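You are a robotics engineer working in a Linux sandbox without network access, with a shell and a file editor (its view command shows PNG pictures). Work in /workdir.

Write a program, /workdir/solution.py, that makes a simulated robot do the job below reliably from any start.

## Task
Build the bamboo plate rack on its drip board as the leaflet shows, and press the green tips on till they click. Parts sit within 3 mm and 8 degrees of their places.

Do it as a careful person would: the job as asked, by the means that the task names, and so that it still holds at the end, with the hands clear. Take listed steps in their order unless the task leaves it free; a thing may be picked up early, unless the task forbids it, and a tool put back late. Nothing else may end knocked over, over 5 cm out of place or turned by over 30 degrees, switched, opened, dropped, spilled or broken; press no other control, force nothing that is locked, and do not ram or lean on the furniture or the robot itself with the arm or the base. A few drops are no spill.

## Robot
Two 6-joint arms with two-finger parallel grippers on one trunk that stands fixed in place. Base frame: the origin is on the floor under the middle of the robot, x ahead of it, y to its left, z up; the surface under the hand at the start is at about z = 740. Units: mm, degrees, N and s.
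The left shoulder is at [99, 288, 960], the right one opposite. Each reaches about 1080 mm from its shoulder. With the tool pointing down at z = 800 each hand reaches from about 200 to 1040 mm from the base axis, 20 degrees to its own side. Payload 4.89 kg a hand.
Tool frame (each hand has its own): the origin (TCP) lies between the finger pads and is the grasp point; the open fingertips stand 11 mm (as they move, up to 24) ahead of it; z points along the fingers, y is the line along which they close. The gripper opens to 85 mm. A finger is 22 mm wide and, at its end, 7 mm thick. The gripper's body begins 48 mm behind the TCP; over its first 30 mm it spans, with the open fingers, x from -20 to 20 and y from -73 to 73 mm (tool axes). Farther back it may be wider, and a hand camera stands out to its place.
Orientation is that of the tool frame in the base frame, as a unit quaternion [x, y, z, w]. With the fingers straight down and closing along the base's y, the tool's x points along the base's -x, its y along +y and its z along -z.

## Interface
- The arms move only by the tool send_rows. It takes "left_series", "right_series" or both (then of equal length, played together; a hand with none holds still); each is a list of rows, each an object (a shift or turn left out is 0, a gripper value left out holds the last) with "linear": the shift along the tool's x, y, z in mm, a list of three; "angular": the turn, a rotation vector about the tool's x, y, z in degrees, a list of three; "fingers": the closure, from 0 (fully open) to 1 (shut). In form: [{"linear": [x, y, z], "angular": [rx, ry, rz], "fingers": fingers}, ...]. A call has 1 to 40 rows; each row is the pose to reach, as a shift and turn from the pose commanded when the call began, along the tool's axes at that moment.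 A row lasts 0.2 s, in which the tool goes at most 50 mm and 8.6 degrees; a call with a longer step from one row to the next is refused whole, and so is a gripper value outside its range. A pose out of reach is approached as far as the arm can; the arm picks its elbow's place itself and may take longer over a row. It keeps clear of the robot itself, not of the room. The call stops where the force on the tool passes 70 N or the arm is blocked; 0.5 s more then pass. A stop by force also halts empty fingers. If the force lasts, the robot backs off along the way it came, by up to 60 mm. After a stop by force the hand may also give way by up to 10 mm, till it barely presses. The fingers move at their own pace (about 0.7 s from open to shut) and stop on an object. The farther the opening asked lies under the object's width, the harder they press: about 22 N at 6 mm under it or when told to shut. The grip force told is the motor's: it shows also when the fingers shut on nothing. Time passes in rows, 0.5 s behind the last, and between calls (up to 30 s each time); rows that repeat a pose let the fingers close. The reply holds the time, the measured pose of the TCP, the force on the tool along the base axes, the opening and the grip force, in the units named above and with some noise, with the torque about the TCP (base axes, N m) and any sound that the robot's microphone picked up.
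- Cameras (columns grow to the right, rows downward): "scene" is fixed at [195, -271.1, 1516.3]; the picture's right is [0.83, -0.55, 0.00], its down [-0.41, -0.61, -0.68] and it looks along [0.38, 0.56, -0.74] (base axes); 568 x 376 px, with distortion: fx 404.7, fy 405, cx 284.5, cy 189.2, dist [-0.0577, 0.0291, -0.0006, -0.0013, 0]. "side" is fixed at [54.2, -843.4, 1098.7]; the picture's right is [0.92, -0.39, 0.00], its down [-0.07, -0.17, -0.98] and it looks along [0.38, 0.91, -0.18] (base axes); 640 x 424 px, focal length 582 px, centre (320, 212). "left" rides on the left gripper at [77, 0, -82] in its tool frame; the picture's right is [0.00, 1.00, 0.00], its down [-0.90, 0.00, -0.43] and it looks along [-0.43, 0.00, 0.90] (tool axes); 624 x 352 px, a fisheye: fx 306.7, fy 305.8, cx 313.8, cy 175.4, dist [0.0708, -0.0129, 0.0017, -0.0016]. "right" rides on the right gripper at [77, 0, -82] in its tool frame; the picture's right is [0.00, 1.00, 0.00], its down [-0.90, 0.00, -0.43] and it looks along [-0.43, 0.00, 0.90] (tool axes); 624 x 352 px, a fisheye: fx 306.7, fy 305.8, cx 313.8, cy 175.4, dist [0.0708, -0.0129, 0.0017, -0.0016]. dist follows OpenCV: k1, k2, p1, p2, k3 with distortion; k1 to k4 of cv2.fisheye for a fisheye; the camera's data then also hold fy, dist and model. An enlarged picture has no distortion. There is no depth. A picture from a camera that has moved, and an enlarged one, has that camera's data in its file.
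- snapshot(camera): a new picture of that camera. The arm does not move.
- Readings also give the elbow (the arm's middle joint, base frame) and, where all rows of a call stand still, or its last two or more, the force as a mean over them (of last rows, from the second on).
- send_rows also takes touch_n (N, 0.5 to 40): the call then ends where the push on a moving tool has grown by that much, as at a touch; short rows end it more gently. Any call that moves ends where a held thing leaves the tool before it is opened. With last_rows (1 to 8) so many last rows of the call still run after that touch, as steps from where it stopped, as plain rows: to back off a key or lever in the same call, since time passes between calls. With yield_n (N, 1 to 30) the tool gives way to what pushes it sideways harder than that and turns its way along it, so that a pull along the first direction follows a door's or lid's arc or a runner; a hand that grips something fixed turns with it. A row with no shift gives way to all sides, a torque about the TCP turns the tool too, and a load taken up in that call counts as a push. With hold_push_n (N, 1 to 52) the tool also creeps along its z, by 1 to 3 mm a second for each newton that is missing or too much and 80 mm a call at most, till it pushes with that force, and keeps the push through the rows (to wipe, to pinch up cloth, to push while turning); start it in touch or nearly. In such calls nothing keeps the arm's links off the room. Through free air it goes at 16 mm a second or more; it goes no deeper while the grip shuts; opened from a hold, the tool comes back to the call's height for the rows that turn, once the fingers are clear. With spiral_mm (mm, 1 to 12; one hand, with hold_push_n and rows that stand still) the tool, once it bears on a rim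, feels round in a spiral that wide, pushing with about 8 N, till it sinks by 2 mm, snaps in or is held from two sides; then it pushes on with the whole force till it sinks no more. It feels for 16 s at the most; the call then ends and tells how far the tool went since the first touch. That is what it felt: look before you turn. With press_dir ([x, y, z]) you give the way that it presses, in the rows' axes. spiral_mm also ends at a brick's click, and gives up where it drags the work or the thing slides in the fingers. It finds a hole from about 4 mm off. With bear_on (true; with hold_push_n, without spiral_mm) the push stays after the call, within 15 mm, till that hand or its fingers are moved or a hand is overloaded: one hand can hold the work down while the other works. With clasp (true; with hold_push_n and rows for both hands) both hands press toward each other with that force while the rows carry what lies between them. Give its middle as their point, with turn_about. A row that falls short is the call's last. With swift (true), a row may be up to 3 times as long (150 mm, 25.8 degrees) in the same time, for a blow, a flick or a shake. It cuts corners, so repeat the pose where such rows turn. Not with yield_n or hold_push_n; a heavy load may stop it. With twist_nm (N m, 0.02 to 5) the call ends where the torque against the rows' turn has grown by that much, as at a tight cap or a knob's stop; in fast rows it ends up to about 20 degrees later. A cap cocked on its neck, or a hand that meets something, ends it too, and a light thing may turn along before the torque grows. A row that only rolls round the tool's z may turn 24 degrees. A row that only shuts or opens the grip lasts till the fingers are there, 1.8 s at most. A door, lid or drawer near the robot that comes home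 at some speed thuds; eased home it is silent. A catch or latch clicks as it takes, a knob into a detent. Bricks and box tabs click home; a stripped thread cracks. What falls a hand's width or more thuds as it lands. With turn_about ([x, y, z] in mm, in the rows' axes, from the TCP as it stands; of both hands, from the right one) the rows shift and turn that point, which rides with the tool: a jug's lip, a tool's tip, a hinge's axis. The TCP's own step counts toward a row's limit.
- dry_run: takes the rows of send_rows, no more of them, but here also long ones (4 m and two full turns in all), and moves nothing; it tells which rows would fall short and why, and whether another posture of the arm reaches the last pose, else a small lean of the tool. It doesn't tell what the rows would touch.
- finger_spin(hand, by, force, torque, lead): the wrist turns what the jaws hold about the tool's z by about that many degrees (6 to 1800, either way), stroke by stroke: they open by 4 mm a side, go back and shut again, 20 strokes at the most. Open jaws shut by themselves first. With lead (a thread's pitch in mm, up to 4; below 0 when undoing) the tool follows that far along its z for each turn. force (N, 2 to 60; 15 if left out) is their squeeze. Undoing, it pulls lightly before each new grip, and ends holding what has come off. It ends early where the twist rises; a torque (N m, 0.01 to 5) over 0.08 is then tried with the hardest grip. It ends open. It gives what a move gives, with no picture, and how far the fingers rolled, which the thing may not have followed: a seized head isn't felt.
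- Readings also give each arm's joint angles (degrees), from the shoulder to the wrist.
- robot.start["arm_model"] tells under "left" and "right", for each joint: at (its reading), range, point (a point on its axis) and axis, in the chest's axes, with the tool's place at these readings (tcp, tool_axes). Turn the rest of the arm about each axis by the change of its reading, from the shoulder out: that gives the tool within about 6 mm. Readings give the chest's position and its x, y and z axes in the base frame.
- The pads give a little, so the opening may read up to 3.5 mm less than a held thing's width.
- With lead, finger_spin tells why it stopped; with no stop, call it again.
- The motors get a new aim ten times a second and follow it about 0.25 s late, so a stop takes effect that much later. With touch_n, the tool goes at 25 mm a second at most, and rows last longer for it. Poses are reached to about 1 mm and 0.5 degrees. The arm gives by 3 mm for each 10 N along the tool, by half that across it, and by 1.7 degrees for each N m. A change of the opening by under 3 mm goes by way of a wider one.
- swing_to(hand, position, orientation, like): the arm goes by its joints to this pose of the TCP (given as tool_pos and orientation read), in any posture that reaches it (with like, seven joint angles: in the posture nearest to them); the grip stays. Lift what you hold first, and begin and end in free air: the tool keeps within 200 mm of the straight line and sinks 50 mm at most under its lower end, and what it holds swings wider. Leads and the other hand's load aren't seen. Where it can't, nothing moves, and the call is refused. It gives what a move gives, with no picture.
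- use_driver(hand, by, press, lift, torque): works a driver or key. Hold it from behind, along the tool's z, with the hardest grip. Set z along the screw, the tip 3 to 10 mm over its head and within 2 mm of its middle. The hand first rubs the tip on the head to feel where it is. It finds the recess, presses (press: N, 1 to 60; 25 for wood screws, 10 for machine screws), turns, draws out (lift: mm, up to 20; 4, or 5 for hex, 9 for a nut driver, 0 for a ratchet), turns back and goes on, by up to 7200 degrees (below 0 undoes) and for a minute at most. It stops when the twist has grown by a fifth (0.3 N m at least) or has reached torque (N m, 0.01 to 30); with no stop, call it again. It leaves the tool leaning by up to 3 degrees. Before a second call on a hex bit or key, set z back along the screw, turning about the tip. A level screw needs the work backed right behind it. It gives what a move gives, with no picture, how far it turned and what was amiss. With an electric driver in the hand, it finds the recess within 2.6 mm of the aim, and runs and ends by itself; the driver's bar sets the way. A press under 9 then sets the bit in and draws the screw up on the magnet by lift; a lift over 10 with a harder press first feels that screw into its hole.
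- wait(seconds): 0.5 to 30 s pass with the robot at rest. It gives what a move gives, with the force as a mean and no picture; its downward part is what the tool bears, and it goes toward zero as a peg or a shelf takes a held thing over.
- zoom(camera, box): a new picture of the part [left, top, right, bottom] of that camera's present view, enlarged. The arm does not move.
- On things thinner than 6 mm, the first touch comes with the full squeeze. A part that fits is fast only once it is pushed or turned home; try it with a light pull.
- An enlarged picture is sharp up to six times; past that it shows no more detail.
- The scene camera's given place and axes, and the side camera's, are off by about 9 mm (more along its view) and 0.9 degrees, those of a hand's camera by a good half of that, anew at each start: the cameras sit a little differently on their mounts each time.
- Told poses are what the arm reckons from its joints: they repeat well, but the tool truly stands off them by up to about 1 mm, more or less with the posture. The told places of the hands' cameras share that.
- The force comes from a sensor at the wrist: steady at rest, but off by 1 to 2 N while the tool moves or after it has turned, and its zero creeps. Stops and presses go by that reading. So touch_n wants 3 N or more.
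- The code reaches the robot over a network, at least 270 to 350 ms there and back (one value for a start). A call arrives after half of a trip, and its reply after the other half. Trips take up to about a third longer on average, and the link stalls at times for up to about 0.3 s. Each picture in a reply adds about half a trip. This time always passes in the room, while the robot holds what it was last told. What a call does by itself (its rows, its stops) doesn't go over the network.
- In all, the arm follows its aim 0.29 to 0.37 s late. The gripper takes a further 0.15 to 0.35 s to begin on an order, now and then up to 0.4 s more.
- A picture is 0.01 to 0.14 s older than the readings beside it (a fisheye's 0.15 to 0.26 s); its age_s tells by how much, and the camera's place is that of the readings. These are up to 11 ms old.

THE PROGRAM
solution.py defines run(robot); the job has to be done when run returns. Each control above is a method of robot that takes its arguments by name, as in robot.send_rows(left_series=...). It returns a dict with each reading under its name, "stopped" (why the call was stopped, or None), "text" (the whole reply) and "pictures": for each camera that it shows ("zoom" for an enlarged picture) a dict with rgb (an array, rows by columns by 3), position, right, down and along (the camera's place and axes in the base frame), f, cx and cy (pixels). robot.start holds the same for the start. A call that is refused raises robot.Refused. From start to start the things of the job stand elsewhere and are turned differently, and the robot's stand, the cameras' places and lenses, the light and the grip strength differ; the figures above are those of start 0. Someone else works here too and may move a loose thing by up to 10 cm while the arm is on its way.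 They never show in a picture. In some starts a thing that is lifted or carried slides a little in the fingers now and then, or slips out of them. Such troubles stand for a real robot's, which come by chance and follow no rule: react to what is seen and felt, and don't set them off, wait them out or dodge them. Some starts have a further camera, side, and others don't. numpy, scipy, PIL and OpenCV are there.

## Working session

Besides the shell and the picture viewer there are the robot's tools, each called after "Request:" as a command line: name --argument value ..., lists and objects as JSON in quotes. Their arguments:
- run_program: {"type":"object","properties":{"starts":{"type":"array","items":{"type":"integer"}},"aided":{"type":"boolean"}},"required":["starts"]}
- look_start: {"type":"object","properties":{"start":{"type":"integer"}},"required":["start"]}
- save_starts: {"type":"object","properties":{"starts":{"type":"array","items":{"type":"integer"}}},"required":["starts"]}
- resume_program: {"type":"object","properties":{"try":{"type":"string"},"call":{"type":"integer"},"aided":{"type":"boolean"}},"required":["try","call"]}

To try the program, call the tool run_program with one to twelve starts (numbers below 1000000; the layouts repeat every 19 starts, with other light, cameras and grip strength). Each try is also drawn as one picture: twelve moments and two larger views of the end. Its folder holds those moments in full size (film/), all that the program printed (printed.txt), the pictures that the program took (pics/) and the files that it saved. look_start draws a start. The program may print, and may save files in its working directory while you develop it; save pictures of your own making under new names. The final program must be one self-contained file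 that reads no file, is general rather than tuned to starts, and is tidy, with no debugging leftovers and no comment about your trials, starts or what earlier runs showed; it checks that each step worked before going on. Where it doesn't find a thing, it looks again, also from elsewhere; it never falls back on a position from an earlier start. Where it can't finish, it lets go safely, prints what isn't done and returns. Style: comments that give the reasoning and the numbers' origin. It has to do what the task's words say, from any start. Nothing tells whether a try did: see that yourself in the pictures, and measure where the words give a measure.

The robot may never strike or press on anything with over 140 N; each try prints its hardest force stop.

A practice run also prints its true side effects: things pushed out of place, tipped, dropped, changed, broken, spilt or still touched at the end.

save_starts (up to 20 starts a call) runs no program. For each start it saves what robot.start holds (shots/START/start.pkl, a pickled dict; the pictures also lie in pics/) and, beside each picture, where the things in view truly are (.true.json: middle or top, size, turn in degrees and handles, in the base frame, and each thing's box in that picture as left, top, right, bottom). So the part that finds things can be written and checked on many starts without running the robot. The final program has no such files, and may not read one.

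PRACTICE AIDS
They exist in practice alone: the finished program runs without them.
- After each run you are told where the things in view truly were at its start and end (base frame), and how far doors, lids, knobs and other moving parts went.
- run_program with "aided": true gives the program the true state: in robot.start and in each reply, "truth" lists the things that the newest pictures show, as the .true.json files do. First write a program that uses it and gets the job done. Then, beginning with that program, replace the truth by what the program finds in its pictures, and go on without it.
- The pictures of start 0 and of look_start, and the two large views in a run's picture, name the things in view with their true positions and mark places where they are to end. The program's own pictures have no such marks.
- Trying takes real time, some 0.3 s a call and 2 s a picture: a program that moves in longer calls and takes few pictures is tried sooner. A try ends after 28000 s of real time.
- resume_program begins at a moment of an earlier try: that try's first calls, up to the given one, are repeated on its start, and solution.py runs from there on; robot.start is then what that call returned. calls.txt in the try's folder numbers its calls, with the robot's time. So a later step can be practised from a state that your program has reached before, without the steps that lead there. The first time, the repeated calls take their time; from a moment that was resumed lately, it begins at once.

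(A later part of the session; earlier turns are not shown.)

Request:
run_program --starts '[171,174,176,178,180,184,186,188]' --aided true

```text
start 171: the program ran to its end; ended at 1801 s after 751 calls; force stops 0; side effects: none; picture: runs/020_start171/film.png
truly, at the start (base frame, mm): drip board middle [689.0, 334.0, 750.0], turned -105.0 degrees; cross bar middle [644.0, 606.0, 750.0], turned -13.0 degrees; long rail middle [439.0, 288.0, 751.0], turned -170.0 degrees; cross bar middle [544.0, 523.0, 750.0], turned 0.0 degrees; long rail middle [440.0, 99.0, 751.0], turned -145.0 degrees; short peg middle [566.0, 147.0, 790.0], turned -92.0 degrees; short peg middle [564.0, 103.0, 790.0], turned -92.0 degrees; short peg middle [610.0, 146.0, 790.0], turned -92.0 degrees; short peg middle [608.0, 102.0, 790.0], turned -92.0 degrees; short peg middle [654.0, 144.0, 790.0], turned -92.0 degrees; short peg middle [652.0, 100.0, 790.0], turned -92.0 degrees; tall peg middle [698.0, 142.0, 808.0], turned -92.0 degrees; tall peg middle [696.0, 98.0, 808.0], turned -92.0 degrees; tall peg middle [742.0, 141.0, 808.0], turned -92.0 degrees; tall peg middle [740.0, 97.0, 808.0], turned -92.0 degrees; spoon pot middle [431.0, 478.0, 783.0], turned 94.0 degrees
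truly, at the end (base frame, mm): drip board middle [688.0, 333.0, 750.0], turned -104.0 degrees; cross bar middle [679.0, 294.0, 761.0], turned -14.0 degrees; long rail middle [738.0, 357.0, 762.0], turned -104.0 degrees; cross bar middle [716.0, 441.0, 761.0], turned -14.0 degrees; long rail middle [656.0, 377.0, 762.0], turned -104.0 degrees; short peg middle [747.0, 394.0, 799.0], turned -89.0 degrees; short peg middle [738.0, 357.0, 799.0], turned -102.0 degrees; short peg middle [729.0, 320.0, 799.0], turned -89.0 degrees; short peg middle [665.0, 414.0, 799.0], turned -90.0 degrees; short peg middle [656.0, 378.0, 799.0], turned -120.0 degrees; short peg middle [647.0, 341.0, 799.0], turned -90.0 degrees; tall peg middle [756.0, 431.0, 817.0], turned -89.0 degrees; tall peg middle [719.0, 283.0, 817.0], turned -123.0 degrees; tall peg middle [675.0, 451.0, 817.0], turned -89.0 degrees; tall peg middle [638.0, 304.0, 817.0], turned -98.0 degrees; spoon pot middle [664.0, 234.0, 793.0], turned 25.0 degrees
dropped cross bar
dropped long rail
dropped short peg
dropped tall peg
the hand fell short of its goal
the tall peg is not where it was
dropped spoon pot
the fingers missed the spoon pot
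the fingers met something at the spoon pot
the fingers missed the spoon pot
The rack is built.
 real 2640s cpu 736s

start 174: the program ran to its end; ended at 1667 s after 698 calls; force stops 0; side effects: none; picture: runs/020_start174/film.png
truly, at the start (base frame, mm): drip board middle [660.0, 252.0, 750.0], turned -93.0 degrees; cross bar middle [733.0, 476.0, 750.0], turned 160.0 degrees; long rail middle [388.0, 183.0, 751.0], turned 142.0 degrees; cross bar middle [779.0, 309.0, 750.0], turned 85.0 degrees; long rail middle [537.0, 239.0, 751.0], turned -84.0 degrees; short peg middle [554.0, 77.0, 790.0], turned -90.0 degrees; short peg middle [554.0, 33.0, 790.0], turned -90.0 degrees; short peg middle [598.0, 78.0, 790.0], turned -90.0 degrees; short peg middle [598.0, 34.0, 790.0], turned -90.0 degrees; short peg middle [641.0, 78.0, 790.0], turned -90.0 degrees; short peg middle [642.0, 34.0, 790.0], turned -90.0 degrees; tall peg middle [685.0, 78.0, 808.0], turned -90.0 degrees; tall peg middle [686.0, 34.0, 808.0], turned -90.0 degrees; tall peg middle [729.0, 78.0, 808.0], turned -90.0 degrees; tall peg middle [730.0, 34.0, 808.0], turned -90.0 degrees; spoon pot middle [486.0, 405.0, 783.0], turned 105.0 degrees
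truly, at the end (base frame, mm): drip board middle [660.0, 252.0, 750.0], turned -93.0 degrees; cross bar middle [657.0, 211.0, 761.0], turned 176.0 degrees; long rail middle [620.0, 290.0, 762.0], turned 86.0 degrees; cross bar middle [667.0, 363.0, 761.0], turned 176.0 degrees; long rail middle [704.0, 284.0, 762.0], turned -94.0 degrees; short peg middle [706.0, 322.0, 799.0], turned 6.0 degrees; short peg middle [704.0, 285.0, 799.0], turned -63.0 degrees; short peg middle [701.0, 246.0, 799.0], turned -2.0 degrees; short peg middle [622.0, 327.0, 799.0], turned -104.0 degrees; short peg middle [620.0, 290.0, 799.0], turned -60.0 degrees; short peg middle [617.0, 252.0, 799.0], turned -60.0 degrees; tall peg middle [655.0, 325.0, 778.0], turned 120.0 degrees; tall peg middle [699.0, 208.0, 817.0], turned -82.0 degrees; tall peg middle [624.0, 365.0, 817.0], turned -95.0 degrees; tall peg middle [615.0, 214.0, 817.0], turned -117.0 degrees; spoon pot middle [654.0, 150.0, 793.0], turned 161.0 degrees
 peg
the short peg does not show in the fingers as it should
the short peg is not where it was
dropped short peg
dropped tall peg
the tall peg is out of the reach of the fingers
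SKIPPED a tall peg could not be set in
dropped tall peg
dropped tip
the tip did not go home
dropped tip
dropped spoon pot
 real 2371s cpu 420s

start 176: the program ran to its end; ended at 1484 s after 635 calls; force stops 0; side effects: none; picture: runs/020_start176/film.png
truly, at the start (base frame, mm): drip board middle [687.0, 263.0, 750.0], turned -94.0 degrees; cross bar middle [485.0, 441.0, 750.0], turned -54.0 degrees; long rail middle [436.0, -32.0, 751.0], turned 81.0 degrees; cross bar middle [747.0, 483.0, 750.0], turned 143.0 degrees; long rail middle [544.0, 247.0, 751.0], turned -90.0 degrees; short peg middle [569.0, 82.0, 790.0], turned -90.0 degrees; short peg middle [569.0, 38.0, 790.0], turned -90.0 degrees; short peg middle [613.0, 82.0, 790.0], turned -90.0 degrees; short peg middle [613.0, 38.0, 790.0], turned -90.0 degrees; short peg middle [657.0, 82.0, 790.0], turned -90.0 degrees; short peg middle [657.0, 38.0, 790.0], turned -90.0 degrees; tall peg middle [701.0, 82.0, 808.0], turned -90.0 degrees; tall peg middle [701.0, 38.0, 808.0], turned -90.0 degrees; tall peg middle [745.0, 82.0, 808.0], turned -90.0 degrees; tall peg middle [745.0, 38.0, 808.0], turned -90.0 degrees; spoon pot middle [465.0, 258.0, 783.0], turned -37.0 degrees
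truly, at the end (base frame, mm): drip board middle [687.0, 263.0, 750.0], turned -94.0 degrees; cross bar middle [695.0, 374.0, 761.0], turned -3.0 degrees; long rail middle [648.0, 301.0, 762.0], turned 86.0 degrees; cross bar middle [684.0, 223.0, 761.0], turned 177.0 degrees; long rail middle [732.0, 296.0, 762.0], turned -94.0 degrees; short peg middle [734.0, 334.0, 799.0], turned -74.0 degrees; short peg middle [714.0, 337.0, 767.0], turned -63.0 degrees; short peg middle [729.0, 258.0, 799.0], turned -163.0 degrees; short peg middle [650.0, 338.0, 799.0], turned -94.0 degrees; short peg middle [648.0, 301.0, 799.0], turned -109.0 degrees; short peg middle [645.0, 263.0, 799.0], turned -49.0 degrees; tall peg middle [737.0, 372.0, 817.0], turned -169.0 degrees; tall peg middle [726.0, 220.0, 817.0], turned -94.0 degrees; tall peg middle [698.0, 342.0, 771.0], turned -19.0 degrees; tall peg middle [642.0, 224.0, 817.0], turned -95.0 degrees; spoon pot middle [680.0, 161.0, 793.0], turned 4.0 degrees
hort peg
the short peg had to be drawn into the open first
the short peg is out of the reach of the fingers
SKIPPED a short peg could not be set in
dropped short peg
dropped tall peg
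the tall peg is out of the reach of the fingers
SKIPPED a tall peg could not be set in
dropped tip
dropped spoon pot
 real 1955s cpu 401s

start 178: the program ran to its end; ended at 3332 s after 1408 calls; force stops 0; side effects: none; picture: runs/020_start178/film.png
truly, at the start (base frame, mm): drip board middle [747.0, 278.0, 750.0], turned -91.0 degrees; cross bar middle [632.0, 434.0, 750.0], turned -82.0 degrees; long rail middle [447.0, 357.0, 751.0], turned 125.0 degrees; cross bar middle [771.0, 472.0, 750.0], turned -10.0 degrees; long rail middle [515.0, 210.0, 751.0], turned -17.0 degrees; short peg middle [658.0, 79.0, 790.0], turned -85.0 degrees; short peg middle [661.0, 35.0, 790.0], turned -85.0 degrees; short peg middle [702.0, 83.0, 790.0], turned -85.0 degrees; short peg middle [705.0, 39.0, 790.0], turned -85.0 degrees; short peg middle [745.0, 87.0, 790.0], turned -85.0 degrees; short peg middle [749.0, 43.0, 790.0], turned -85.0 degrees; tall peg middle [789.0, 91.0, 808.0], turned -85.0 degrees; tall peg middle [793.0, 47.0, 808.0], turned -85.0 degrees; tall peg middle [833.0, 94.0, 808.0], turned -85.0 degrees; tall peg middle [837.0, 50.0, 808.0], turned -85.0 degrees; spoon pot middle [761.0, 577.0, 783.0], turned 4.0 degrees
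truly, at the end (base frame, mm): drip board middle [747.0, 278.0, 750.0], turned -91.0 degrees; cross bar middle [748.0, 390.0, 761.0], turned -1.0 degrees; long rail middle [705.0, 315.0, 762.0], turned 89.0 degrees; cross bar middle [746.0, 238.0, 761.0], turned -1.0 degrees; long rail middle [789.0, 313.0, 762.0], turned -91.0 degrees; short peg middle [790.0, 313.0, 799.0], turned 116.0 degrees; short peg middle [789.0, 275.0, 799.0], turned -91.0 degrees; short peg middle [706.0, 353.0, 799.0], turned -91.0 degrees; short peg middle [705.0, 315.0, 799.0], turned -83.0 degrees; short peg middle [705.0, 276.0, 799.0], turned 24.0 degrees; short peg middle [748.0, 42.0, 790.0], turned -85.0 degrees; tall peg middle [790.0, 389.0, 817.0], turned -91.0 degrees; tall peg middle [789.0, 237.0, 817.0], turned -91.0 degrees; tall peg middle [706.0, 391.0, 817.0], turned 106.0 degrees; tall peg middle [704.0, 239.0, 817.0], turned 17.0 degrees; spoon pot middle [746.0, 177.0, 793.0], turned -11.0 degrees
 place of the tip was not where it had been
the tip does not show in the fingers as it should
SKIPPED a tip could not be set in
the tip does not show in the fingers as it should
the tip is not where it was
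the tip did not go home
dropped tip
the tip is not where it was
SKIPPED no tip is to be found
 real 3999s cpu 830s

start 180: the program ran to its end; ended at 1668 s after 727 calls; force stops 0; side effects: none; picture: runs/020_start180/film.png
truly, at the start (base frame, mm): drip board middle [713.0, 246.0, 750.0], turned -93.0 degrees; cross bar middle [695.0, 472.0, 750.0], turned -48.0 degrees; long rail middle [426.0, 436.0, 751.0], turned 74.0 degrees; cross bar middle [580.0, 466.0, 750.0], turned -83.0 degrees; long rail middle [557.0, 282.0, 751.0], turned -99.0 degrees; short peg middle [541.0, 66.0, 790.0], turned -103.0 degrees; short peg middle [531.0, 23.0, 790.0], turned -103.0 degrees; short peg middle [584.0, 56.0, 790.0], turned -103.0 degrees; short peg middle [574.0, 14.0, 790.0], turned -103.0 degrees; short peg middle [626.0, 47.0, 790.0], turned -103.0 degrees; short peg middle [617.0, 4.0, 790.0], turned -103.0 degrees; tall peg middle [669.0, 37.0, 808.0], turned -103.0 degrees; tall peg middle [659.0, -6.0, 808.0], turned -103.0 degrees; tall peg middle [712.0, 27.0, 808.0], turned -103.0 degrees; tall peg middle [702.0, -16.0, 808.0], turned -103.0 degrees; spoon pot middle [400.0, 175.0, 783.0], turned 165.0 degrees
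truly, at the end (base frame, mm): drip board middle [713.0, 246.0, 750.0], turned -93.0 degrees; cross bar middle [718.0, 358.0, 761.0], turned -3.0 degrees; long rail middle [672.0, 285.0, 762.0], turned 87.0 degrees; cross bar middle [711.0, 207.0, 761.0], turned -3.0 degrees; long rail middle [756.0, 281.0, 762.0], turned -93.0 degrees; short peg middle [758.0, 318.0, 799.0], turned -108.0 degrees; short peg middle [756.0, 281.0, 799.0], turned -107.0 degrees; short peg middle [754.0, 243.0, 799.0], turned -107.0 degrees; short peg middle [674.0, 323.0, 799.0], turned -108.0 degrees; short peg middle [672.0, 285.0, 799.0], turned -107.0 degrees; short peg middle [671.0, 247.0, 799.0], turned -90.0 degrees; tall peg middle [760.0, 356.0, 817.0], turned -107.0 degrees; tall peg middle [676.0, 361.0, 817.0], turned 38.0 degrees; tall peg middle [668.0, 209.0, 817.0], turned -108.0 degrees; tall peg middle [701.0, -16.0, 808.0], turned -103.0 degrees; spoon pot middle [708.0, 146.0, 793.0], turned 163.0 degrees
ace to put the tall peg down
the tall peg did not go home
SKIPPED a tall peg could not be set in
the tall peg did not go home
there is no place to put the tall peg down
the tall peg did not go home
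there is no place to put the tall peg down
the tall peg did not go home
dropped tip
dropped spoon pot
 real 2327s cpu 328s

start 184: the program ran to its end; ended at 1343 s after 596 calls; force stops 0; side effects: none; picture: runs/020_start184/film.png
truly, at the start (base frame, mm): drip board middle [770.0, 278.0, 750.0], turned -88.0 degrees; cross bar middle [561.0, 551.0, 750.0], turned 23.0 degrees; long rail middle [512.0, 360.0, 751.0], turned 75.0 degrees; cross bar middle [778.0, 488.0, 750.0], turned -46.0 degrees; long rail middle [605.0, 289.0, 751.0], turned -110.0 degrees; short peg middle [576.0, 88.0, 790.0], turned -90.0 degrees; short peg middle [576.0, 44.0, 790.0], turned -90.0 degrees; short peg middle [620.0, 88.0, 790.0], turned -90.0 degrees; short peg middle [620.0, 44.0, 790.0], turned -90.0 degrees; short peg middle [664.0, 87.0, 790.0], turned -90.0 degrees; short peg middle [664.0, 43.0, 790.0], turned -90.0 degrees; tall peg middle [708.0, 87.0, 808.0], turned -90.0 degrees; tall peg middle [708.0, 43.0, 808.0], turned -90.0 degrees; tall peg middle [752.0, 87.0, 808.0], turned -90.0 degrees; tall peg middle [752.0, 43.0, 808.0], turned -90.0 degrees; spoon pot middle [610.0, 469.0, 783.0], turned -2.0 degrees
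truly, at the end (base frame, mm): drip board middle [770.0, 278.0, 750.0], turned -88.0 degrees; cross bar middle [766.0, 390.0, 761.0], turned 2.0 degrees; long rail middle [726.0, 313.0, 762.0], turned 92.0 degrees; cross bar middle [771.0, 238.0, 761.0], turned 2.0 degrees; long rail middle [810.0, 316.0, 762.0], turned -88.0 degrees; short peg middle [809.0, 354.0, 799.0], turned -88.0 degrees; short peg middle [810.0, 316.0, 799.0], turned -106.0 degrees; short peg middle [811.0, 278.0, 799.0], turned -133.0 degrees; short peg middle [725.0, 350.0, 799.0], turned -99.0 degrees; short peg middle [726.0, 312.0, 799.0], turned -97.0 degrees; short peg middle [728.0, 275.0, 799.0], turned -145.0 degrees; tall peg middle [808.0, 391.0, 817.0], turned -88.0 degrees; tall peg middle [812.0, 240.0, 817.0], turned 170.0 degrees; tall peg middle [723.0, 388.0, 817.0], turned -168.0 degrees; tall peg middle [728.0, 236.0, 817.0], turned -88.0 degrees; spoon pot middle [773.0, 176.0, 793.0], turned -1.0 degrees
dropped cross bar
the cross bar cannot be set in as it is held
dropped short peg
dropped tall peg
dropped tip
The rack is built.
 real 1708s cpu 256s

start 186: the program ran to its end; ended at 2330 s after 1024 calls; force stops 0; side effects: none; picture: runs/020_start186/film.png
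truly, at the start (base frame, mm): drip board middle [681.0, 238.0, 750.0], turned -96.0 degrees; cross bar middle [745.0, 521.0, 750.0], turned 171.0 degrees; long rail middle [466.0, 345.0, 751.0], turned 116.0 degrees; cross bar middle [468.0, 478.0, 750.0], turned 5.0 degrees; long rail middle [544.0, 248.0, 751.0], turned -90.0 degrees; short peg middle [595.0, 50.0, 790.0], turned -104.0 degrees; short peg middle [584.0, 7.0, 790.0], turned -104.0 degrees; short peg middle [638.0, 39.0, 790.0], turned -104.0 degrees; short peg middle [627.0, -4.0, 790.0], turned -104.0 degrees; short peg middle [680.0, 28.0, 790.0], turned -104.0 degrees; short peg middle [670.0, -14.0, 790.0], turned -104.0 degrees; tall peg middle [723.0, 18.0, 808.0], turned -104.0 degrees; tall peg middle [712.0, -25.0, 808.0], turned -104.0 degrees; tall peg middle [766.0, 7.0, 808.0], turned -104.0 degrees; tall peg middle [755.0, -36.0, 808.0], turned -104.0 degrees; spoon pot middle [370.0, 198.0, 783.0], turned -121.0 degrees
truly, at the end (base frame, mm): drip board middle [681.0, 238.0, 750.0], turned -96.0 degrees; cross bar middle [676.0, 198.0, 761.0], turned 174.0 degrees; long rail middle [643.0, 278.0, 762.0], turned 84.0 degrees; cross bar middle [693.0, 349.0, 761.0], turned -6.0 degrees; long rail middle [726.0, 269.0, 762.0], turned -96.0 degrees; short peg middle [730.0, 307.0, 799.0], turned -108.0 degrees; short peg middle [727.0, 269.0, 799.0], turned -132.0 degrees; short peg middle [723.0, 232.0, 799.0], turned -107.0 degrees; short peg middle [647.0, 315.0, 799.0], turned -106.0 degrees; short peg middle [643.0, 278.0, 799.0], turned -175.0 degrees; short peg middle [638.0, 240.0, 799.0], turned 114.0 degrees; tall peg middle [735.0, 345.0, 817.0], turned 163.0 degrees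; tall peg middle [718.0, 194.0, 817.0], turned -93.0 degrees; tall peg middle [651.0, 353.0, 817.0], turned -82.0 degrees; tall peg middle [634.0, 202.0, 817.0], turned -110.0 degrees; spoon pot middle [669.0, 138.0, 793.0], turned -166.0 degrees
g is not where it was
dropped tall peg
the fingers missed the tall peg
dropped tall peg
dropped tip
the place of the tip was not where it had been
the tip did not go home
the place of the tip was not where it had been
SKIPPED a tip could not be set in
SKIPPED no tip is to be found
dropped spoon pot
 real 3123s cpu 508s

start 188: the program ran to its end; ended at 872 s after 308 calls; force stops 0; side effects: none; picture: runs/020_start188/film.png
truly, at the start (base frame, mm): drip board middle [701.0, 211.0, 750.0], turned -93.0 degrees; cross bar middle [681.0, 481.0, 750.0], turned -151.0 degrees; long rail middle [492.0, 322.0, 751.0], turned -95.0 degrees; cross bar middle [522.0, 482.0, 750.0], turned 25.0 degrees; long rail middle [560.0, 203.0, 751.0], turned -103.0 degrees; short peg middle [558.0, 31.0, 790.0], turned -93.0 degrees; short peg middle [556.0, -13.0, 790.0], turned -93.0 degrees; short peg middle [602.0, 29.0, 790.0], turned -93.0 degrees; short peg middle [600.0, -15.0, 790.0], turned -93.0 degrees; short peg middle [646.0, 27.0, 790.0], turned -93.0 degrees; short peg middle [644.0, -17.0, 790.0], turned -93.0 degrees; tall peg middle [690.0, 25.0, 808.0], turned -93.0 degrees; tall peg middle [688.0, -19.0, 808.0], turned -93.0 degrees; tall peg middle [734.0, 23.0, 808.0], turned -93.0 degrees; tall peg middle [732.0, -21.0, 808.0], turned -93.0 degrees; spoon pot middle [377.0, 182.0, 783.0], turned -67.0 degrees
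truly, at the end (base frame, mm): drip board middle [701.0, 211.0, 750.0], turned -93.0 degrees; cross bar middle [706.0, 323.0, 761.0], turned 177.0 degrees; long rail middle [492.0, 322.0, 751.0], turned -95.0 degrees; cross bar middle [699.0, 171.0, 761.0], turned -3.0 degrees; long rail middle [356.0, 329.0, 838.0], turned 40.0 degrees; short peg middle [558.0, 31.0, 790.0], turned -93.0 degrees; short peg middle [556.0, -13.0, 790.0], turned -93.0 degrees; short peg middle [602.0, 29.0, 790.0], turned -93.0 degrees; short peg middle [600.0, -15.0, 790.0], turned -93.0 degrees; short peg middle [646.0, 27.0, 790.0], turned -93.0 degrees; short peg middle [644.0, -17.0, 790.0], turned -93.0 degrees; tall peg middle [690.0, 25.0, 808.0], turned -93.0 degrees; tall peg middle [688.0, -19.0, 808.0], turned -93.0 degrees; tall peg middle [734.0, 23.0, 808.0], turned -93.0 degrees; tall peg middle [732.0, -21.0, 808.0], turned -93.0 degrees; spoon pot middle [377.0, 182.0, 783.0], turned -67.0 degrees
dropped cross bar
dropped long rail
Stopped: a long rail could not be set in
 real 1237s cpu 328s
```

```bash
cd /workdir && cat > dev/lg.sh <<'E'
#!/bin/bash
# lg.sh run [from pattern]  : condensed log
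grep -v -e '^  \. fit' -e '^  \. c[0-9]' -e 'in hand moved' -e '^  \. home' -e '^  \. short' runs/$1/log.txt | cut -c1-190
E
chmod +x dev/lg.sh; dev/lg.sh 020_start188
```

```text
  . room True ('wall', np.float64(329.0))
  . calib True [3.31 1.3  6.  ] [ 0.53 -0.08 -0.02] table 739.78
  . room True ('wall', np.float64(329.0))
  . survey [] ['long rail(561.2,202.7,739.8|-103.6 t0.0)', 'long rail(492.6,321.8,739.8|-95.5 t0.0)', 'cross bar(681.1,479.5,739.8|-151.2 t0.0)', 'cross bar(522.2,481.3,739.8|-155.3 t0.0)', 
== cross bar call 43 t=88.7
  . plan cross bar(681.1,479.5,739.8|-151.2 t0.0) w65.4 cost 21 yaw -61 lean [33. 18.] at [ 0.   3.1 32. ] to seat
  . DROP cross bar [697.1  361.08 808.33] call 51
Trying again: dropped cross bar
  . hunt ('cross bar', [array([696.5 , 363.73, 785.71])]) call 54
  . examine cross bar [693.6, 429.1, 754.8] call 67 cross bar(690.0,426.8,740.0|-157.1 t0.3)
  . plan cross bar(690.0,426.8,740.0|-157.1 t0.3) w65.4 cost 19 yaw 113 lean [18.  8.] at [ 0.   1.  31.6] to seat
== cross bar call 85 t=195.5
  . plan cross bar(522.2,481.3,739.8|-155.3 t0.0) w65.4 cost 21 yaw -65 lean [35. 16.] at [ 0.   3.1 32. ] to seat
== long rail call 102 t=231.9
  . plan long rail(561.2,202.7,739.8|-103.6 t0.0) w18 cost 0 yaw -104 lean [ 0. -0.] at [-0.  -0.  26.4] to seat
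  . DROP long rail [783.28 212.   818.95] call 110
Trying again: dropped long rail
  . hunt ('long rail', [array([783.33, 212.38, 803.59])]) call 113
  . examine long rail [747.4, 251.7, 754.8] call 125 long rail(754.0,211.0,764.7|-96.1 t52.8)
  . plan long rail(754.0,211.0,764.7|-96.1 t52.8) w21 cost 84 yaw 74 lean [34. 20.] at [ 5.2 24.4 14.3] to long rail(347.3,322.7,837.8|-140.0 t90.0)
  . plan long rail(347.3,322.7,837.8|-140.0 t90.0) w22.0 cost 39 yaw -50 lean [23. 19.] at [18.1  7.  11. ] to long rail(347.3,322.7,837.8|-140.0 t90.0)
  . plan long rail(347.3,322.7,837.8|-140.0 t90.0) w22.0 cost 39 yaw -50 lean [23. 19.] at [18.1  7.  11. ] to long rail(347.3,322.7,837.8|-140.0 t90.0)
  . plan long rail(347.3,322.7,837.8|-140.0 t90.0) w22.0 cost 39 yaw -50 lean [23. 19.] at [18.1  7.  11. ] to long rail(347.3,322.7,837.8|-140.0 t90.0)
  . plan long rail(347.3,322.7,837.8|-140.0 t90.0) w22.0 cost 39 yaw -50 lean [23. 19.] at [18.1  7.  11. ] to long rail(347.3,322.7,837.8|-140.0 t90.0)
  . plan long rail(347.3,322.7,837.8|-140.0 t90.0) w22.0 cost 39 yaw -50 lean [23. 19.] at [18.1  7.  11. ] to long rail(347.3,322.7,837.8|-140.0 t90.0)
  . plan long rail(347.3,322.7,837.8|-140.0 t90.0) w22.0 cost 39 yaw -50 lean [23. 19.] at [18.1  7.  11. ] to long rail(347.3,322.7,837.8|-140.0 t90.0)
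  . plan long rail(347.3,322.7,837.8|-140.0 t90.0) w22.0 cost 39 yaw -50 lean [23. 19.] at [18.1  7.  11. ] to long rail(347.3,322.7,837.8|-140.0 t90.0)
  . plan long rail(347.3,322.7,837.8|-140.0 t90.0) w22.0 cost 39 yaw -50 lean [23. 19.] at [18.1  7.  11. ] to long rail(347.3,322.7,837.8|-140.0 t90.0)
  . plan long rail(347.3,322.7,837.8|-140.0 t90.0) w22.0 cost 39 yaw -50 lean [23. 19.] at [18.1  7.  11. ] to long rail(347.3,322.7,837.8|-140.0 t90.0)
  . plan long rail(347.3,322.7,837.8|-140.0 t90.0) w22.0 cost 39 yaw -50 lean [23. 19.] at [18.1  7.  11. ] to long rail(347.3,322.7,837.8|-140.0 t90.0)
  . plan long rail(347.3,322.7,837.8|-140.0 t90.0) w22.0 cost 39 yaw -50 lean [23. 19.] at [18.1  7.  11. ] to long rail(347.3,322.7,837.8|-140.0 t90.0)
  . plan long rail(347.3,322.7,837.8|-140.0 t90.0) w22.0 cost 39 yaw -50 lean [23. 19.] at [18.1  7.  11. ] to long rail(347.3,322.7,837.8|-140.0 t90.0)
Stopped: a long rail could not be set in
Not set in: 2 x long rail, 6 x short peg, 4 x tall peg, 4 x tip, 1 x spoon pot
```

```bash
cd /workdir && dev/lg.sh 020_start171 | grep -v -e '^  . plan.*t0.0).*to seat' -e '^==' | tail -n +5; echo; dev/lg.sh 020_start184 | grep -v -e '^  . plan.*t0.0).*to seat' -e '^=='| tail -n +5
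```

```text
  . DROP cross bar [713.36 445.6  792.75] call 54
Trying again: dropped cross bar
  . DROP cross bar [659.45 464.32 827.13] call 94
Trying again: dropped cross bar
  . hunt ('cross bar', [array([659.13, 465.55, 805.3 ])]) call 97
  . examine cross bar [654.0, 508.5, 755.1] call 109 cross bar(656.0,509.9,740.5|-0.9 t0.3)
  . plan cross bar(656.0,509.9,740.5|-0.9 t0.3) w65.4 cost 13 yaw -91 lean [10. -0.] at [-0.  -2.5 30.5] to seat
  . DROP long rail [741.46 360.93 802.26] call 139
Trying again: dropped long rail
  . hunt ('long rail', [array([743.63, 360.55, 789.94])]) call 142
  . examine long rail [739.6, 348.2, 755.1] call 154 long rail(748.6,355.1,758.8|-104.8 t38.0)
  . plan long rail(748.6,355.1,758.8|-104.8 t38.0) w21 cost 70 yaw -105 lean [ -7. -27.] at [-0.   4.  32.5] to long rail(459.5,293.9,740.1|-100.0 t0.0)
  . DROP short peg [564.45 102.56 863.59] call 238
Trying again: dropped short peg
  . hunt ('short peg', [array([564.29, 102.53, 832.09])]) call 241
  . examine short peg [561.5, 91.0, 755.1] call 253 short peg(564.5,102.6,750.9|-44.8 t0.1)
  . plan short peg(564.5,102.6,750.9|-44.8 t0.1) w12 cost 0 yaw 120 lean [-0.  0.] at [ 0. -0. 71.] to seat
  . DROP tall peg [706.14 141.08 914.09] call 367
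Trying again: dropped tall peg
  . hunt ('tall peg', [array([705.87, 140.59, 863.39])]) call 370
  . examine tall peg [712.5, 92.8, 755.1] call 382 tall peg(694.9,97.5,744.5|70.6 t0.1)
  . plan tall peg(694.9,97.5,744.5|70.6 t0.1) w12 cost 0 yaw -124 lean [-0. -0.] at [ -0.   0. 115.] to seat
  . DROP tall peg [641.27 306.7  891.74] call 434
Trying again: dropped tall peg
Trying again: the hand fell short of its goal
Trying again: the hand fell short of its goal
  . TRUTH new tall peg [448.0, 276.0, 746.0] -31.0 90
  . plan tall peg(431.8,245.9,745.3|-13.9 t60.0) w12 cost 0 yaw -120 lean [0. 0.] at [ -8.4 -14.6 113.8] to seat
Trying again: the tall peg is not where it was
  . hunt ('tall peg', [array([458.74, 295.49, 777.29])]) call 458
  . examine tall peg [452.7, 283.3, 755.1] call 470 tall peg(415.2,220.0,746.0|153.5 t89.8)
  . plan tall peg(415.2,220.0,746.0|153.5 t89.8) w12 cost 9 yaw 59 lean [-26.  15.] at [ 22.7   1.  108.6] to seat
  . DROP spoon pot [662.9  235.81 862.8 ] call 570
Trying again: dropped spoon pot
  . hunt ('spoon pot', [array([662.87, 236.3 , 836.29])]) call 573
  . examine spoon pot [670.9, 249.8, 755.1] call 585 spoon pot(663.2,235.8,836.8|176.7 t179.9)
  . plan spoon pot(663.2,235.8,836.8|176.7 t179.9) w56 cost 16 yaw -108 lean [ 49. -16.] at [ 1.2 -4.5 61.3] to spoon pot(497.0,365.7,767.9|170.0 t90.0)
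Trying again: the fingers missed the spoon pot
  . hunt ('spoon pot', [array([663.3, 235.7, 794.3])]) call 594
  . examine spoon pot [659.2, 218.9, 755.1] call 606 spoon pot(663.8,235.4,836.3|126.7 t179.9)
  . plan spoon pot(663.8,235.4,836.3|126.7 t179.9) w56 cost 16 yaw -68 lean [48. 19.] at [-4.5 -1.2 61.3] to spoon pot(468.3,360.6,767.9|-150.0 t90.0)
Trying again: the fingers missed the spoon pot
  . hunt ('spoon pot', [array([663.69, 235.4 , 793.76])]) call 616
  . examine spoon pot [669.9, 219.6, 755.1] call 628 spoon pot(664.0,235.1,836.9|-2.4 t180.0)
  . plan spoon pot(664.0,235.1,836.9|-2.4 t180.0) w56 cost 16 yaw -137 lean [ 35. -38.] at [-3.3  3.3 61.3] to spoon pot(522.2,351.2,767.9|-50.0 t90.0)
Trying again: the fingers missed the spoon pot
  . hunt ('spoon pot', [array([663.69, 235.02, 794.42])]) call 638
  . examine spoon pot [651.9, 223.0, 755.1] call 650 spoon pot(663.9,234.8,836.8|-13.0 t179.8)
  . plan spoon pot(663.9,234.8,836.8|-13.0 t179.8) w56 cost 18 yaw -163 lean [ 18. -57.] at [-1.9  1.1 62.7] to spoon pot(522.2,351.2,767.9|-50.0 t90.0)
Trying again: the fingers met something at the spoon pot
  . hunt ('spoon pot', [array([663.62, 234.75, 794.35])]) call 658
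  . examine spoon pot [648.4, 229.4, 755.1] call 670 spoon pot(663.9,234.9,836.6|101.8 t179.9)
  . plan spoon pot(663.9,234.9,836.6|101.8 t179.9) w56 cost 34 yaw 117 lean [27. 13.] at [-3.6  1.  38.5] to spoon pot(468.3,360.6,767.9|30.0 t90.0)
Trying again: the fingers missed the spoon pot
  . hunt ('spoon pot', [array([663.86, 234.56, 794.1 ])]) call 679
  . examine spoon pot [656.4, 249.5, 755.1] call 691 spoon pot(663.7,234.9,836.6|175.9 t179.9)
  . plan spoon pot(663.7,234.9,836.6|175.9 t179.9) w56 cost 16 yaw -109 lean [ 49. -17.] at [ 1.2 -4.5 61.3] to spoon pot(497.0,365.7,767.9|170.0 t90.0)
Trying again: the fingers missed the spoon pot
  . hunt ('spoon pot', [array([663.63, 234.64, 794.08])]) call 700
  . examine spoon pot [658.6, 217.9, 755.1] call 712 spoon pot(663.8,234.1,836.8|179.2 t179.9)
  . plan spoon pot(663.8,234.1,836.8|179.2 t179.9) w56 cost 34 yaw 89 lean [30. -1.] at [-0.  -3.7 38.5] to spoon pot(468.3,360.6,767.9|-150.0 t90.0)
  . plan spoon pot(468.3,360.6,767.9|-150.0 t90.0) w56 cost 9 yaw -60 lean [26. 15.] at [ 0.  -6.5 69.7] to seat
The rack is built.

  . plan cross bar(560.3,550.6,739.5|-157.4 t0.0) w13.7 cost 59 yaw -67 lean [28. 12.] at [58.1  5.1 37.8] to cross bar(403.6,170.2,739.5|-160.0 t0.0)
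  . DROP cross bar [508.51 523.61 807.28] call 50
Trying again: dropped cross bar
  . hunt ('cross bar', [array([560.11, 550.48, 779.67])]) call 53
  . examine cross bar [562.5, 552.6, 754.5] call 65 cross bar(560.2,550.9,739.6|-157.5 t0.1)
  . plan cross bar(560.2,550.9,739.6|-157.5 t0.1) w13.7 cost 64 yaw 113 lean [28. 12.] at [58.2  5.1 37.8] to cross bar(403.6,170.2,739.5|-160.0 t0.0)
Trying again: the cross bar cannot be set in as it is held
Trying again: the cross bar cannot be set in as it is held
Trying again: the cross bar cannot be set in as it is held
  . DROP short peg [694.17 168.94 925.5 ] call 194
Trying again: dropped short peg
  . hunt ('short peg', [array([694.9 , 168.88, 894.7 ])]) call 197
  . examine short peg [710.8, 183.6, 754.5] call 209 short peg(682.9,156.6,756.6|-48.6 t90.3)
  . plan short peg(682.9,156.6,756.6|-48.6 t90.3) w12 cost 29 yaw 44 lean [-21.  22.] at [-22.6  -3.4  49.4] to seat
  . DROP tall peg [822.81 230.67 901.99] call 328
Trying again: dropped tall peg
  . hunt ('tall peg', [array([823.16, 229.58, 851.52])]) call 331
  . examine tall peg [786.5, 201.9, 754.5] call 343 tall peg(807.2,176.9,775.1|-141.1 t89.5)
  . plan tall peg(807.2,176.9,775.1|-141.1 t89.5) w12 cost 29 yaw -55 lean [25. 17.] at [22.7  2.8 65.7] to tall peg(598.7,327.1,745.5|-70.0 t90.0)
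  . plan tall peg(598.7,327.1,745.5|-70.0 t90.0) w12 cost 14 yaw 20 lean [ 10. -28.] at [ 22.6   2.7 108.5] to seat
  . DROP tall peg [755.56 367.25 913.5 ] call 387
Trying again: dropped tall peg
  . hunt ('tall peg', [array([756.28, 366.67, 861.4 ])]) call 390
  . examine tall peg [749.1, 421.1, 754.5] call 402 tall peg(743.9,317.1,757.2|-113.3 t73.5)
  . plan tall peg(743.9,317.1,757.2|-113.3 t73.5) w12 cost 54 yaw 86 lean [ 18. -16.] at [ 23.3  -3.7 111.6] to tall peg(506.6,360.6,745.5|30.0 t90.0)
  . plan tall peg(506.6,360.6,745.5|30.0 t90.0) w12 cost 9 yaw -60 lean [26. 15.] at [ 22.7   2.4 108.5] to seat
  . DROP tip [696.82  92.69 892.77] call 461
Trying again: dropped tip
  . hunt ('tip', [array([693.99,  90.85, 872.92])]) call 464
  . examine tip [674.1, 30.5, 754.5] call 476 tip(672.9,32.4,763.2|-1.8 t0.1)
  . plan tip(672.9,32.4,763.2|-1.8 t0.1) w17 cost 0 yaw -107 lean [-0. -0.] at [ 0.   0.  26.4] to seat
  . DROP tip [642.51 203.76 923.22] call 502
Trying again: dropped tip
  . hunt ('tip', [array([642.47, 202.98, 904.65])]) call 505
  . examine tip [600.5, 196.8, 754.5] call 517 tip(598.8,195.2,739.8|30.5 t0.1)
  . plan tip(598.8,195.2,739.8|30.5 t0.1) w17 cost 0 yaw 121 lean [ 0. -0.] at [ 0.  -0.  26.4] to seat
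The rack is built.
```

```bash
cd /workdir && dev/lg.sh 020_start180 | grep -v -e '^  . plan.*t0.0).*to seat' | tail -n +5
```

```text
== cross bar call 37 t=79.6
  . TRUTH new cross bar [747.0, 462.0, 750.0] -48.0 0
Trying again: the cross bar is not where it was
  . hunt ('cross bar', [array([699.3 , 473.01, 750.26])]) call 42
  . examine cross bar [744.7, 464.1, 755.3] call 54 cross bar(747.4,462.1,740.4|-48.4 t0.3)
  . plan cross bar(747.4,462.1,740.4|-48.4 t0.3) w18 cost 11 yaw -48 lean [29. 25.] at [ 7.9 -0.  28.1] to seat
== cross bar call 72 t=176.7
Trying again: the cross bar cannot be set in as it is held
Trying again: the cross bar cannot be set in as it is held
Trying again: the cross bar cannot be set in as it is held
== long rail call 106 t=248.2
== long rail call 127 t=291.9
== short peg call 144 t=326.2
== short peg call 161 t=363.3
== short peg call 181 t=408.2
== short peg call 199 t=447.1
== short peg call 216 t=483.5
== short peg call 237 t=526.2
  . DROP short peg [615.43   3.63 851.26] call 244
Trying again: dropped short peg
  . hunt ('short peg', [array([615.44,   3.91, 822.06])]) call 247
  . examine short peg [628.9, 6.8, 755.3] call 259 short peg(615.5,3.3,750.2|-159.2 t0.1)
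  . plan short peg(615.5,3.3,750.2|-159.2 t0.1) w12 cost 0 yaw -159 lean [0. 0.] at [ 0. -0. 71.] to seat
== tall peg call 276 t=610.5
== tall peg call 293 t=650.1
  . DROP tall peg [658.47  -6.38 879.26] call 300
Trying again: dropped tall peg
Trying again: the tall peg did not go home
Trying again: the tall peg did not go home
Trying again: the tall peg did not go home
Trying again: there is no place to put the tall peg down
Trying again: the tall peg did not go home
Trying again: the tall peg did not go home
Trying again: the tall peg did not go home
Trying again: there is no place to put the tall peg down
Trying again: the tall peg did not go home
Trying again: the tall peg did not go home
Trying again: the tall peg did not go home
Trying again: there is no place to put the tall peg down
Trying again: the tall peg did not go home
SKIPPED a tall peg could not be set in
== tall peg call 410 t=914.1
Trying again: the tall peg did not go home
Trying again: the tall peg did not go home
Trying again: the tall peg did not go home
Trying again: there is no place to put the tall peg down
Trying again: the tall peg did not go home
Trying again: the tall peg did not go home
Trying again: the tall peg did not go home
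Trying again: there is no place to put the tall peg down
Trying again: the tall peg did not go home
== tall peg call 565 t=1273.5
== tip call 583 t=1313.9
== tip call 600 t=1347.7
  . DROP tip [498.44 371.02 798.25] call 607
Trying again: dropped tip
  . hunt ('tip', [array([494.74, 371.41, 777.72])]) call 610
  . examine tip [493.2, 372.0, 755.3] call 622 tip(494.8,371.9,740.5|-14.9 t0.4)
  . plan tip(494.8,371.9,740.5|-14.9 t0.4) w17 cost 4 yaw 120 lean [9. 5.] at [ 2.4 -2.4 28. ] to seat
== tip call 640 t=1447.5
  . DROP tip [533.77 193.15 885.4 ] call 648
Trying again: dropped tip
  . hunt ('tip', [array([533.15, 193.75, 867.91])]) call 651
  . examine tip [444.9, 278.8, 755.3] call 663 tip(443.0,279.9,758.6|-177.3 t179.7)
  . plan tip(443.0,279.9,758.6|-177.3 t179.7) w17 cost 40 yaw 153 lean [21. 40.] at [-16.6  -9.6 -10.7] to tip(525.3,250.3,748.8|50.0 t90.0)
  . plan tip(525.3,250.3,748.8|50.0 t90.0) w17 cost 9 yaw 140 lean [-19. -23.] at [-17.5 -10.1  13.9] to seat
== spoon pot call 697 t=1595.9
  . DROP spoon pot [710.99 147.54 834.  ] call 710
Trying again: dropped spoon pot
Not set in: 1 x tall peg, 1 x tip
```

```bash
cd /workdir && awk '/== cross bar call 72/,/== long rail call 106/' runs/020_start180/log.txt | cut -c1-200; awk '/== tall peg call 293/,/no place/' runs/020_start180/log.txt | cut -c1-200 | head -60
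```

```text
== cross bar call 72 t=176.7
  . plan cross bar(579.9,466.1,740.3|96.6 t0.0) w18 cost 9 yaw -83 lean [30.  3.] at [-6.8  0.  28.7] to seat
  . fit v75 cross bar(579.6,465.8,740.3|96.8 t0.0) x1 agree 1.00 moved [-0.22 -0.25  0.  ] [0.   0.   0.11]
  . c77 t191.6 n6 {'touch_n': 5} p [580.8, 459.8, 768.7] y-83.54 F [-0.4, 0.3, 0.1] gap 38.0 
  . c78 t193.4 n1  p [580.8, 459.8, 768.7] y-83.54 F [0.0, 0.3, 0.4] gap 17.9 
Trying again: the cross bar cannot be set in as it is held
Trying again: the cross bar cannot be set in as it is held
Trying again: the cross bar cannot be set in as it is held
  . c87 t213.3 n14 {'touch_n': 4} p [401.5, 23.8, 768.8] y-79.92 F [0.2, -0.2, 0.1] gap 17.9 stopped in row 13 (left hand): TOUCH
  . c88 t214.9 n1  p [401.5, 23.9, 768.9] y-79.92 F [0.5, -0.1, 0.2] gap 38.0 
  . plan cross bar(399.0,30.6,740.3|100.0 t0.0) w18 cost 3 yaw -80 lean [10.  2.] at [-3.2  0.  28. ] to seat
  . fit v92 cross bar(400.4,30.2,740.3|100.1 t0.0) x1 agree 0.94 moved [0.07 0.25 0.  ] [0.   0.   0.12]
  . c94 t224.4 n6 {'touch_n': 5} p [400.9, 27.9, 768.5] y-80.23 F [0.4, -0.4, 0.1] gap 38.0 
  . c95 t226.3 n1  p [400.9, 28.0, 768.6] y-80.23 F [0.4, -0.5, 0.8] gap 17.9 
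  . fit v99 cross bar(739.4,181.4,781.4|177.7 t0.4) x1 agree 0.96 moved [0.19 0.01 0.17] [ 0.05 -0.08 -0.13]
  . in hand moved [0.19 0.01 0.17] [ 0.05 -0.08 -0.13] foot [ 0.16 -0.    0.16]
  . fit v99 board(712.7,246.7,740.3|-92.6 t0.0) x7 agree 0.84 moved [-0.12  0.26  0.  ] [ 0.    0.   -0.17]
  . home [713.38 206.58 779.53] yaw -2.71 seat cross bar(710.9,206.7,751.1|-2.6 t0.0)
  . c102 t243.6 n11 {'touch_n': 7} p [713.4, 206.6, 779.6] y-2.88 F [-0.2, -0.2, 1.4] gap 17.9 stopped in row 11 (left hand): TOUCH
  . short 0.1
  . c103 t245.2 n1  p [713.4, 206.6, 779.6] y-2.88 F [-0.4, -0.4, 0.0] gap 37.6 
  . fit v106 board(712.7,246.9,740.3|-92.6 t0.0) x8 agree 0.79 moved [-0.03  0.23  0.  ] [ 0.    0.   -0.02]
  . fit v106 cross bar(710.8,206.9,751.1|-2.7 t0.0) x1 agree 0.94 moved [-0.07  0.    0.  ] [ 0.   0.  -0.1]
== long rail call 106 t=248.2
== tall peg call 293 t=650.1
  . plan tall peg(659.6,-5.9,744.3|-13.0 t0.0) w12 cost 0 yaw -148 lean [ 0. -0.] at [  0.   0. 115.] to seat
  . fit v296 tall peg(658.5,-6.4,744.3|-13.0 t0.0) x1 agree 0.88 moved [0.23 0.14 0.  ] [0. 0. 0.]
  . c298 t663.0 n10 {'touch_n': 5} p [657.5, -5.9, 858.9] y-148.20 F [0.0, 0.0, 0.2] gap 24.3 
  . c299 t664.6 n1  p [657.5, -5.9, 858.8] y-148.20 F [0.2, 0.0, 0.4] gap 12.2 
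  . DROP tall peg [658.47  -6.38 879.26] call 300
  . c301 t667.7 n1  p [657.1, -5.8, 878.8] y-148.20 F [0.3, -0.3, 0.1] gap 12.2 
Trying again: dropped tall peg
  . fit v306 tall peg(725.9,190.5,793.1|-17.3 t0.4) x1 agree 0.35 moved [-0.03  0.3  -0.01] [ 0.12 -0.12  0.  ]
  . fit v306 tall peg(726.7,190.5,776.3|-17.3 t1.5) x1 agree 0.66 moved [-3.14  0.09  3.82] [-0.24  0.66 -0.  ]
  . fit v306 tall peg(722.4,188.4,776.7|-17.3 t3.7) x1 agree 0.63 moved [-3.05  0.06  3.63] [-0.19  1.31 -0.01]
  . fit v306 tall peg(721.2,187.7,777.4|-17.3 t4.6) x1 agree 0.56 moved [-2.12  0.08  3.09] [-0.18  2.58 -0.01]
  . fit v306 tall peg(719.9,187.1,779.0|-17.4 t5.9) x1 agree 0.52 moved [-0.47  0.17  1.71] [-0.1   3.44  0.01]
  . fit v306 tall peg(727.9,191.2,779.5|-17.3 t0.8) x1 agree 0.56 moved [-1.7   0.06  1.62] [-0.23  0.11  0.  ]
  . fit v306 tall peg(728.7,191.5,781.7|-17.3 t0.7) x1 agree 0.49 moved [-1.24  0.24  1.37] [-0.17  0.07  0.02]
  . fit v306 tall peg(729.8,192.3,785.1|-17.3 t1.4) x1 agree 0.46 moved [-0.5   0.35 -0.05] [-0.03 -0.03  0.01]
  . fit v306 tall peg(730.2,192.2,785.8|-17.3 t0.2) x1 agree 0.48 moved [-1.14  0.28  1.3 ] [-0.21  0.22  0.02]
  . in hand moved [ 3.01  0.15 16.75] [-0.24 -1.48  0.  ] foot [ 0.36  0.58 16.73]
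  . fit v306 board(712.9,246.7,740.3|-92.6 t0.0) x10 agree 0.91 moved [0.22 0.18 0.  ] [ 0.    0.   -0.02]
  . fit v306 long rail(756.3,281.0,751.1|-92.4 t0.0) x1 agree 1.00 moved [-0.13 -0.11  0.  ] [ 0.    0.   -0.01]
  . home [749.18 203.12 884.26] yaw -152.44 seat tall peg(753.0,205.1,753.1|-92.4 t0.0)
  . c309 t688.3 n17 {'touch_n': 7} p [749.9, 203.2, 887.6] y-152.34 F [0.5, 0.0, 0.7] gap 12.2 stopped in row 15 (left hand): TOUCH
Trying again: the tall peg did not go home
  . fit v315 tall peg(724.9,190.9,809.4|-17.3 t1.3) x1 agree 0.48 moved [-0.03  0.28  0.55] [ 0.11 -0.11  0.  ]
  . fit v315 tall peg(726.0,191.2,793.7|-17.3 t0.4) x1 agree 0.69 moved [-2.79  0.13  3.39] [-0.14  0.56  0.  ]
  . fit v315 tall peg(726.9,191.7,796.1|-17.3 t1.4) x1 agree 0.55 moved [-1.6   0.07  1.92] [-0.15  0.11  0.  ]
  . fit v315 tall peg(727.0,191.7,796.8|-17.3 t0.3) x1 agree 0.47 moved [-1.11  0.2   1.28] [-0.11  0.22  0.01]
  . fit v315 tall peg(728.8,192.5,801.8|-17.3 t0.7) x1 agree 0.50 moved [-1.06  0.15  1.31] [-0.19  0.06  0.01]
  . fit v315 tall peg(729.2,192.7,802.8|-17.3 t1.5) x1 agree 0.48 moved [-1.    0.25  1.26] [-0.14  0.14  0.02]
  . fit v315 tall peg(722.0,189.2,794.1|-17.3 t2.4) x1 agree 0.66 moved [-2.44  0.13  3.08] [-0.08  0.57  0.  ]
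  . fit v315 tall peg(728.8,192.7,801.9|-17.3 t2.6) x1 agree 0.42 moved [-0.36  0.35  0.18] [ 0.01 -0.17  0.01]
  . fit v315 tall peg(726.8,191.5,796.2|-17.3 t1.9) x1 agree 0.51 moved [-1.02  0.28  1.03] [-0.09  0.41  0.04]
  . in hand moved [ 0.36  0.04 -0.42] [ 0.1 -0.1  0. ] foot [ 0.15 -0.16 -0.42]
  . fit v315 board(712.4,246.5,740.3|-92.5 t0.0) x10 agree 0.81 moved [-0.5  -0.24  0.  ] [0.   0.   0.01]
  . fit v315 long rail(755.3,280.8,751.1|-92.4 t0.0) x1 agree 1.00 moved [0.03 0.1  0.  ] [0.   0.   0.01]
  . home [747.93 202.76 883.83] yaw -152.42 seat tall peg(752.1,204.8,753.1|-92.4 t0.0)
  . c318 t708.7 n17 {'touch_n': 7} p [748.3, 202.6, 887.5] y-152.34 F [0.3, -0.3, 1.4] gap 12.2 stopped in row 15 (left hand): TOUCH
Trying again: the tall peg did not go home
  . fit v324 tall peg(726.0,190.9,809.3|-17.4 t1.7) x1 agree 0.42 moved [-0.02  0.29  0.01] [0.01 0.02 0.  ]
  . fit v324 tall peg(728.5,191.8,793.3|-17.4 t0.9) x1 agree 0.70 moved [-3.38  0.12  3.13] [-0.25  0.58  0.  ]
  . fit v324 tall peg(724.5,189.9,793.6|-17.4 t1.2) x1 agree 0.62 moved [-2.3   0.11  2.94] [-0.18  1.37 -0.  ]
  . fit v324 tall peg(728.8,192.0,793.9|-17.4 t1.9) x1 agree 0.60 moved [-1.82  0.09  2.56] [-0.25  0.21  0.  ]
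  . fit v324 tall peg(729.4,192.3,795.5|-17.4 t2.7) x1 agree 0.57 moved [-1.46  0.07  1.95] [-0.25  0.21  0.01]
  . fit v324 tall peg(730.4,193.0,799.0|-17.5 t3.6) x1 agree 0.56 moved [ 0.27  0.35 -0.44] [-0.04 -0.27  0.01]
  . fit v324 tall peg(729.2,192.2,795.8|-17.4 t0.3) x1 agree 0.59 moved [-1.3   0.26  2.65] [-0.19 -0.04  0.02]
  . fit v324 tall peg(731.1,193.1,801.0|-17.4 t1.9) x1 agree 0.47 moved [-1.11  0.2   1.52] [-0.25  0.2   0.02]
  . fit v324 tall peg(724.1,189.7,794.6|-17.4 t1.8) x1 agree 0.58 moved [-0.97  0.17  2.05] [-0.15  2.88  0.01]
  . in hand moved [ 0.2  -0.02 -0.23] [-0.11  0.73 -0.  ] foot [ 1.71  0.21 -0.25]
  . fit v324 board(712.7,246.8,740.3|-92.5 t0.0) x10 agree 0.84 moved [0.36 0.29 0.  ] [0.   0.   0.01]
  . fit v324 long rail(755.7,281.0,751.1|-92.4 t0.0) x1 agree 1.00 moved [ 0.05 -0.02  0.  ] [ 0.  0. -0.]
  . home [748.25 202.94 883.6 ] yaw -152.41 seat tall peg(752.5,205.1,753.1|-92.4 t0.0)
  . c328 t730.7 n17 {'touch_n': 7} p [748.6, 203.5, 887.9] y-152.34 F [-0.1, 0.1, 1.5] gap 12.2 stopped in row 15 (left hand): TOUCH
Trying again: the tall peg did not go home
Trying again: there is no place to put the tall peg down
```

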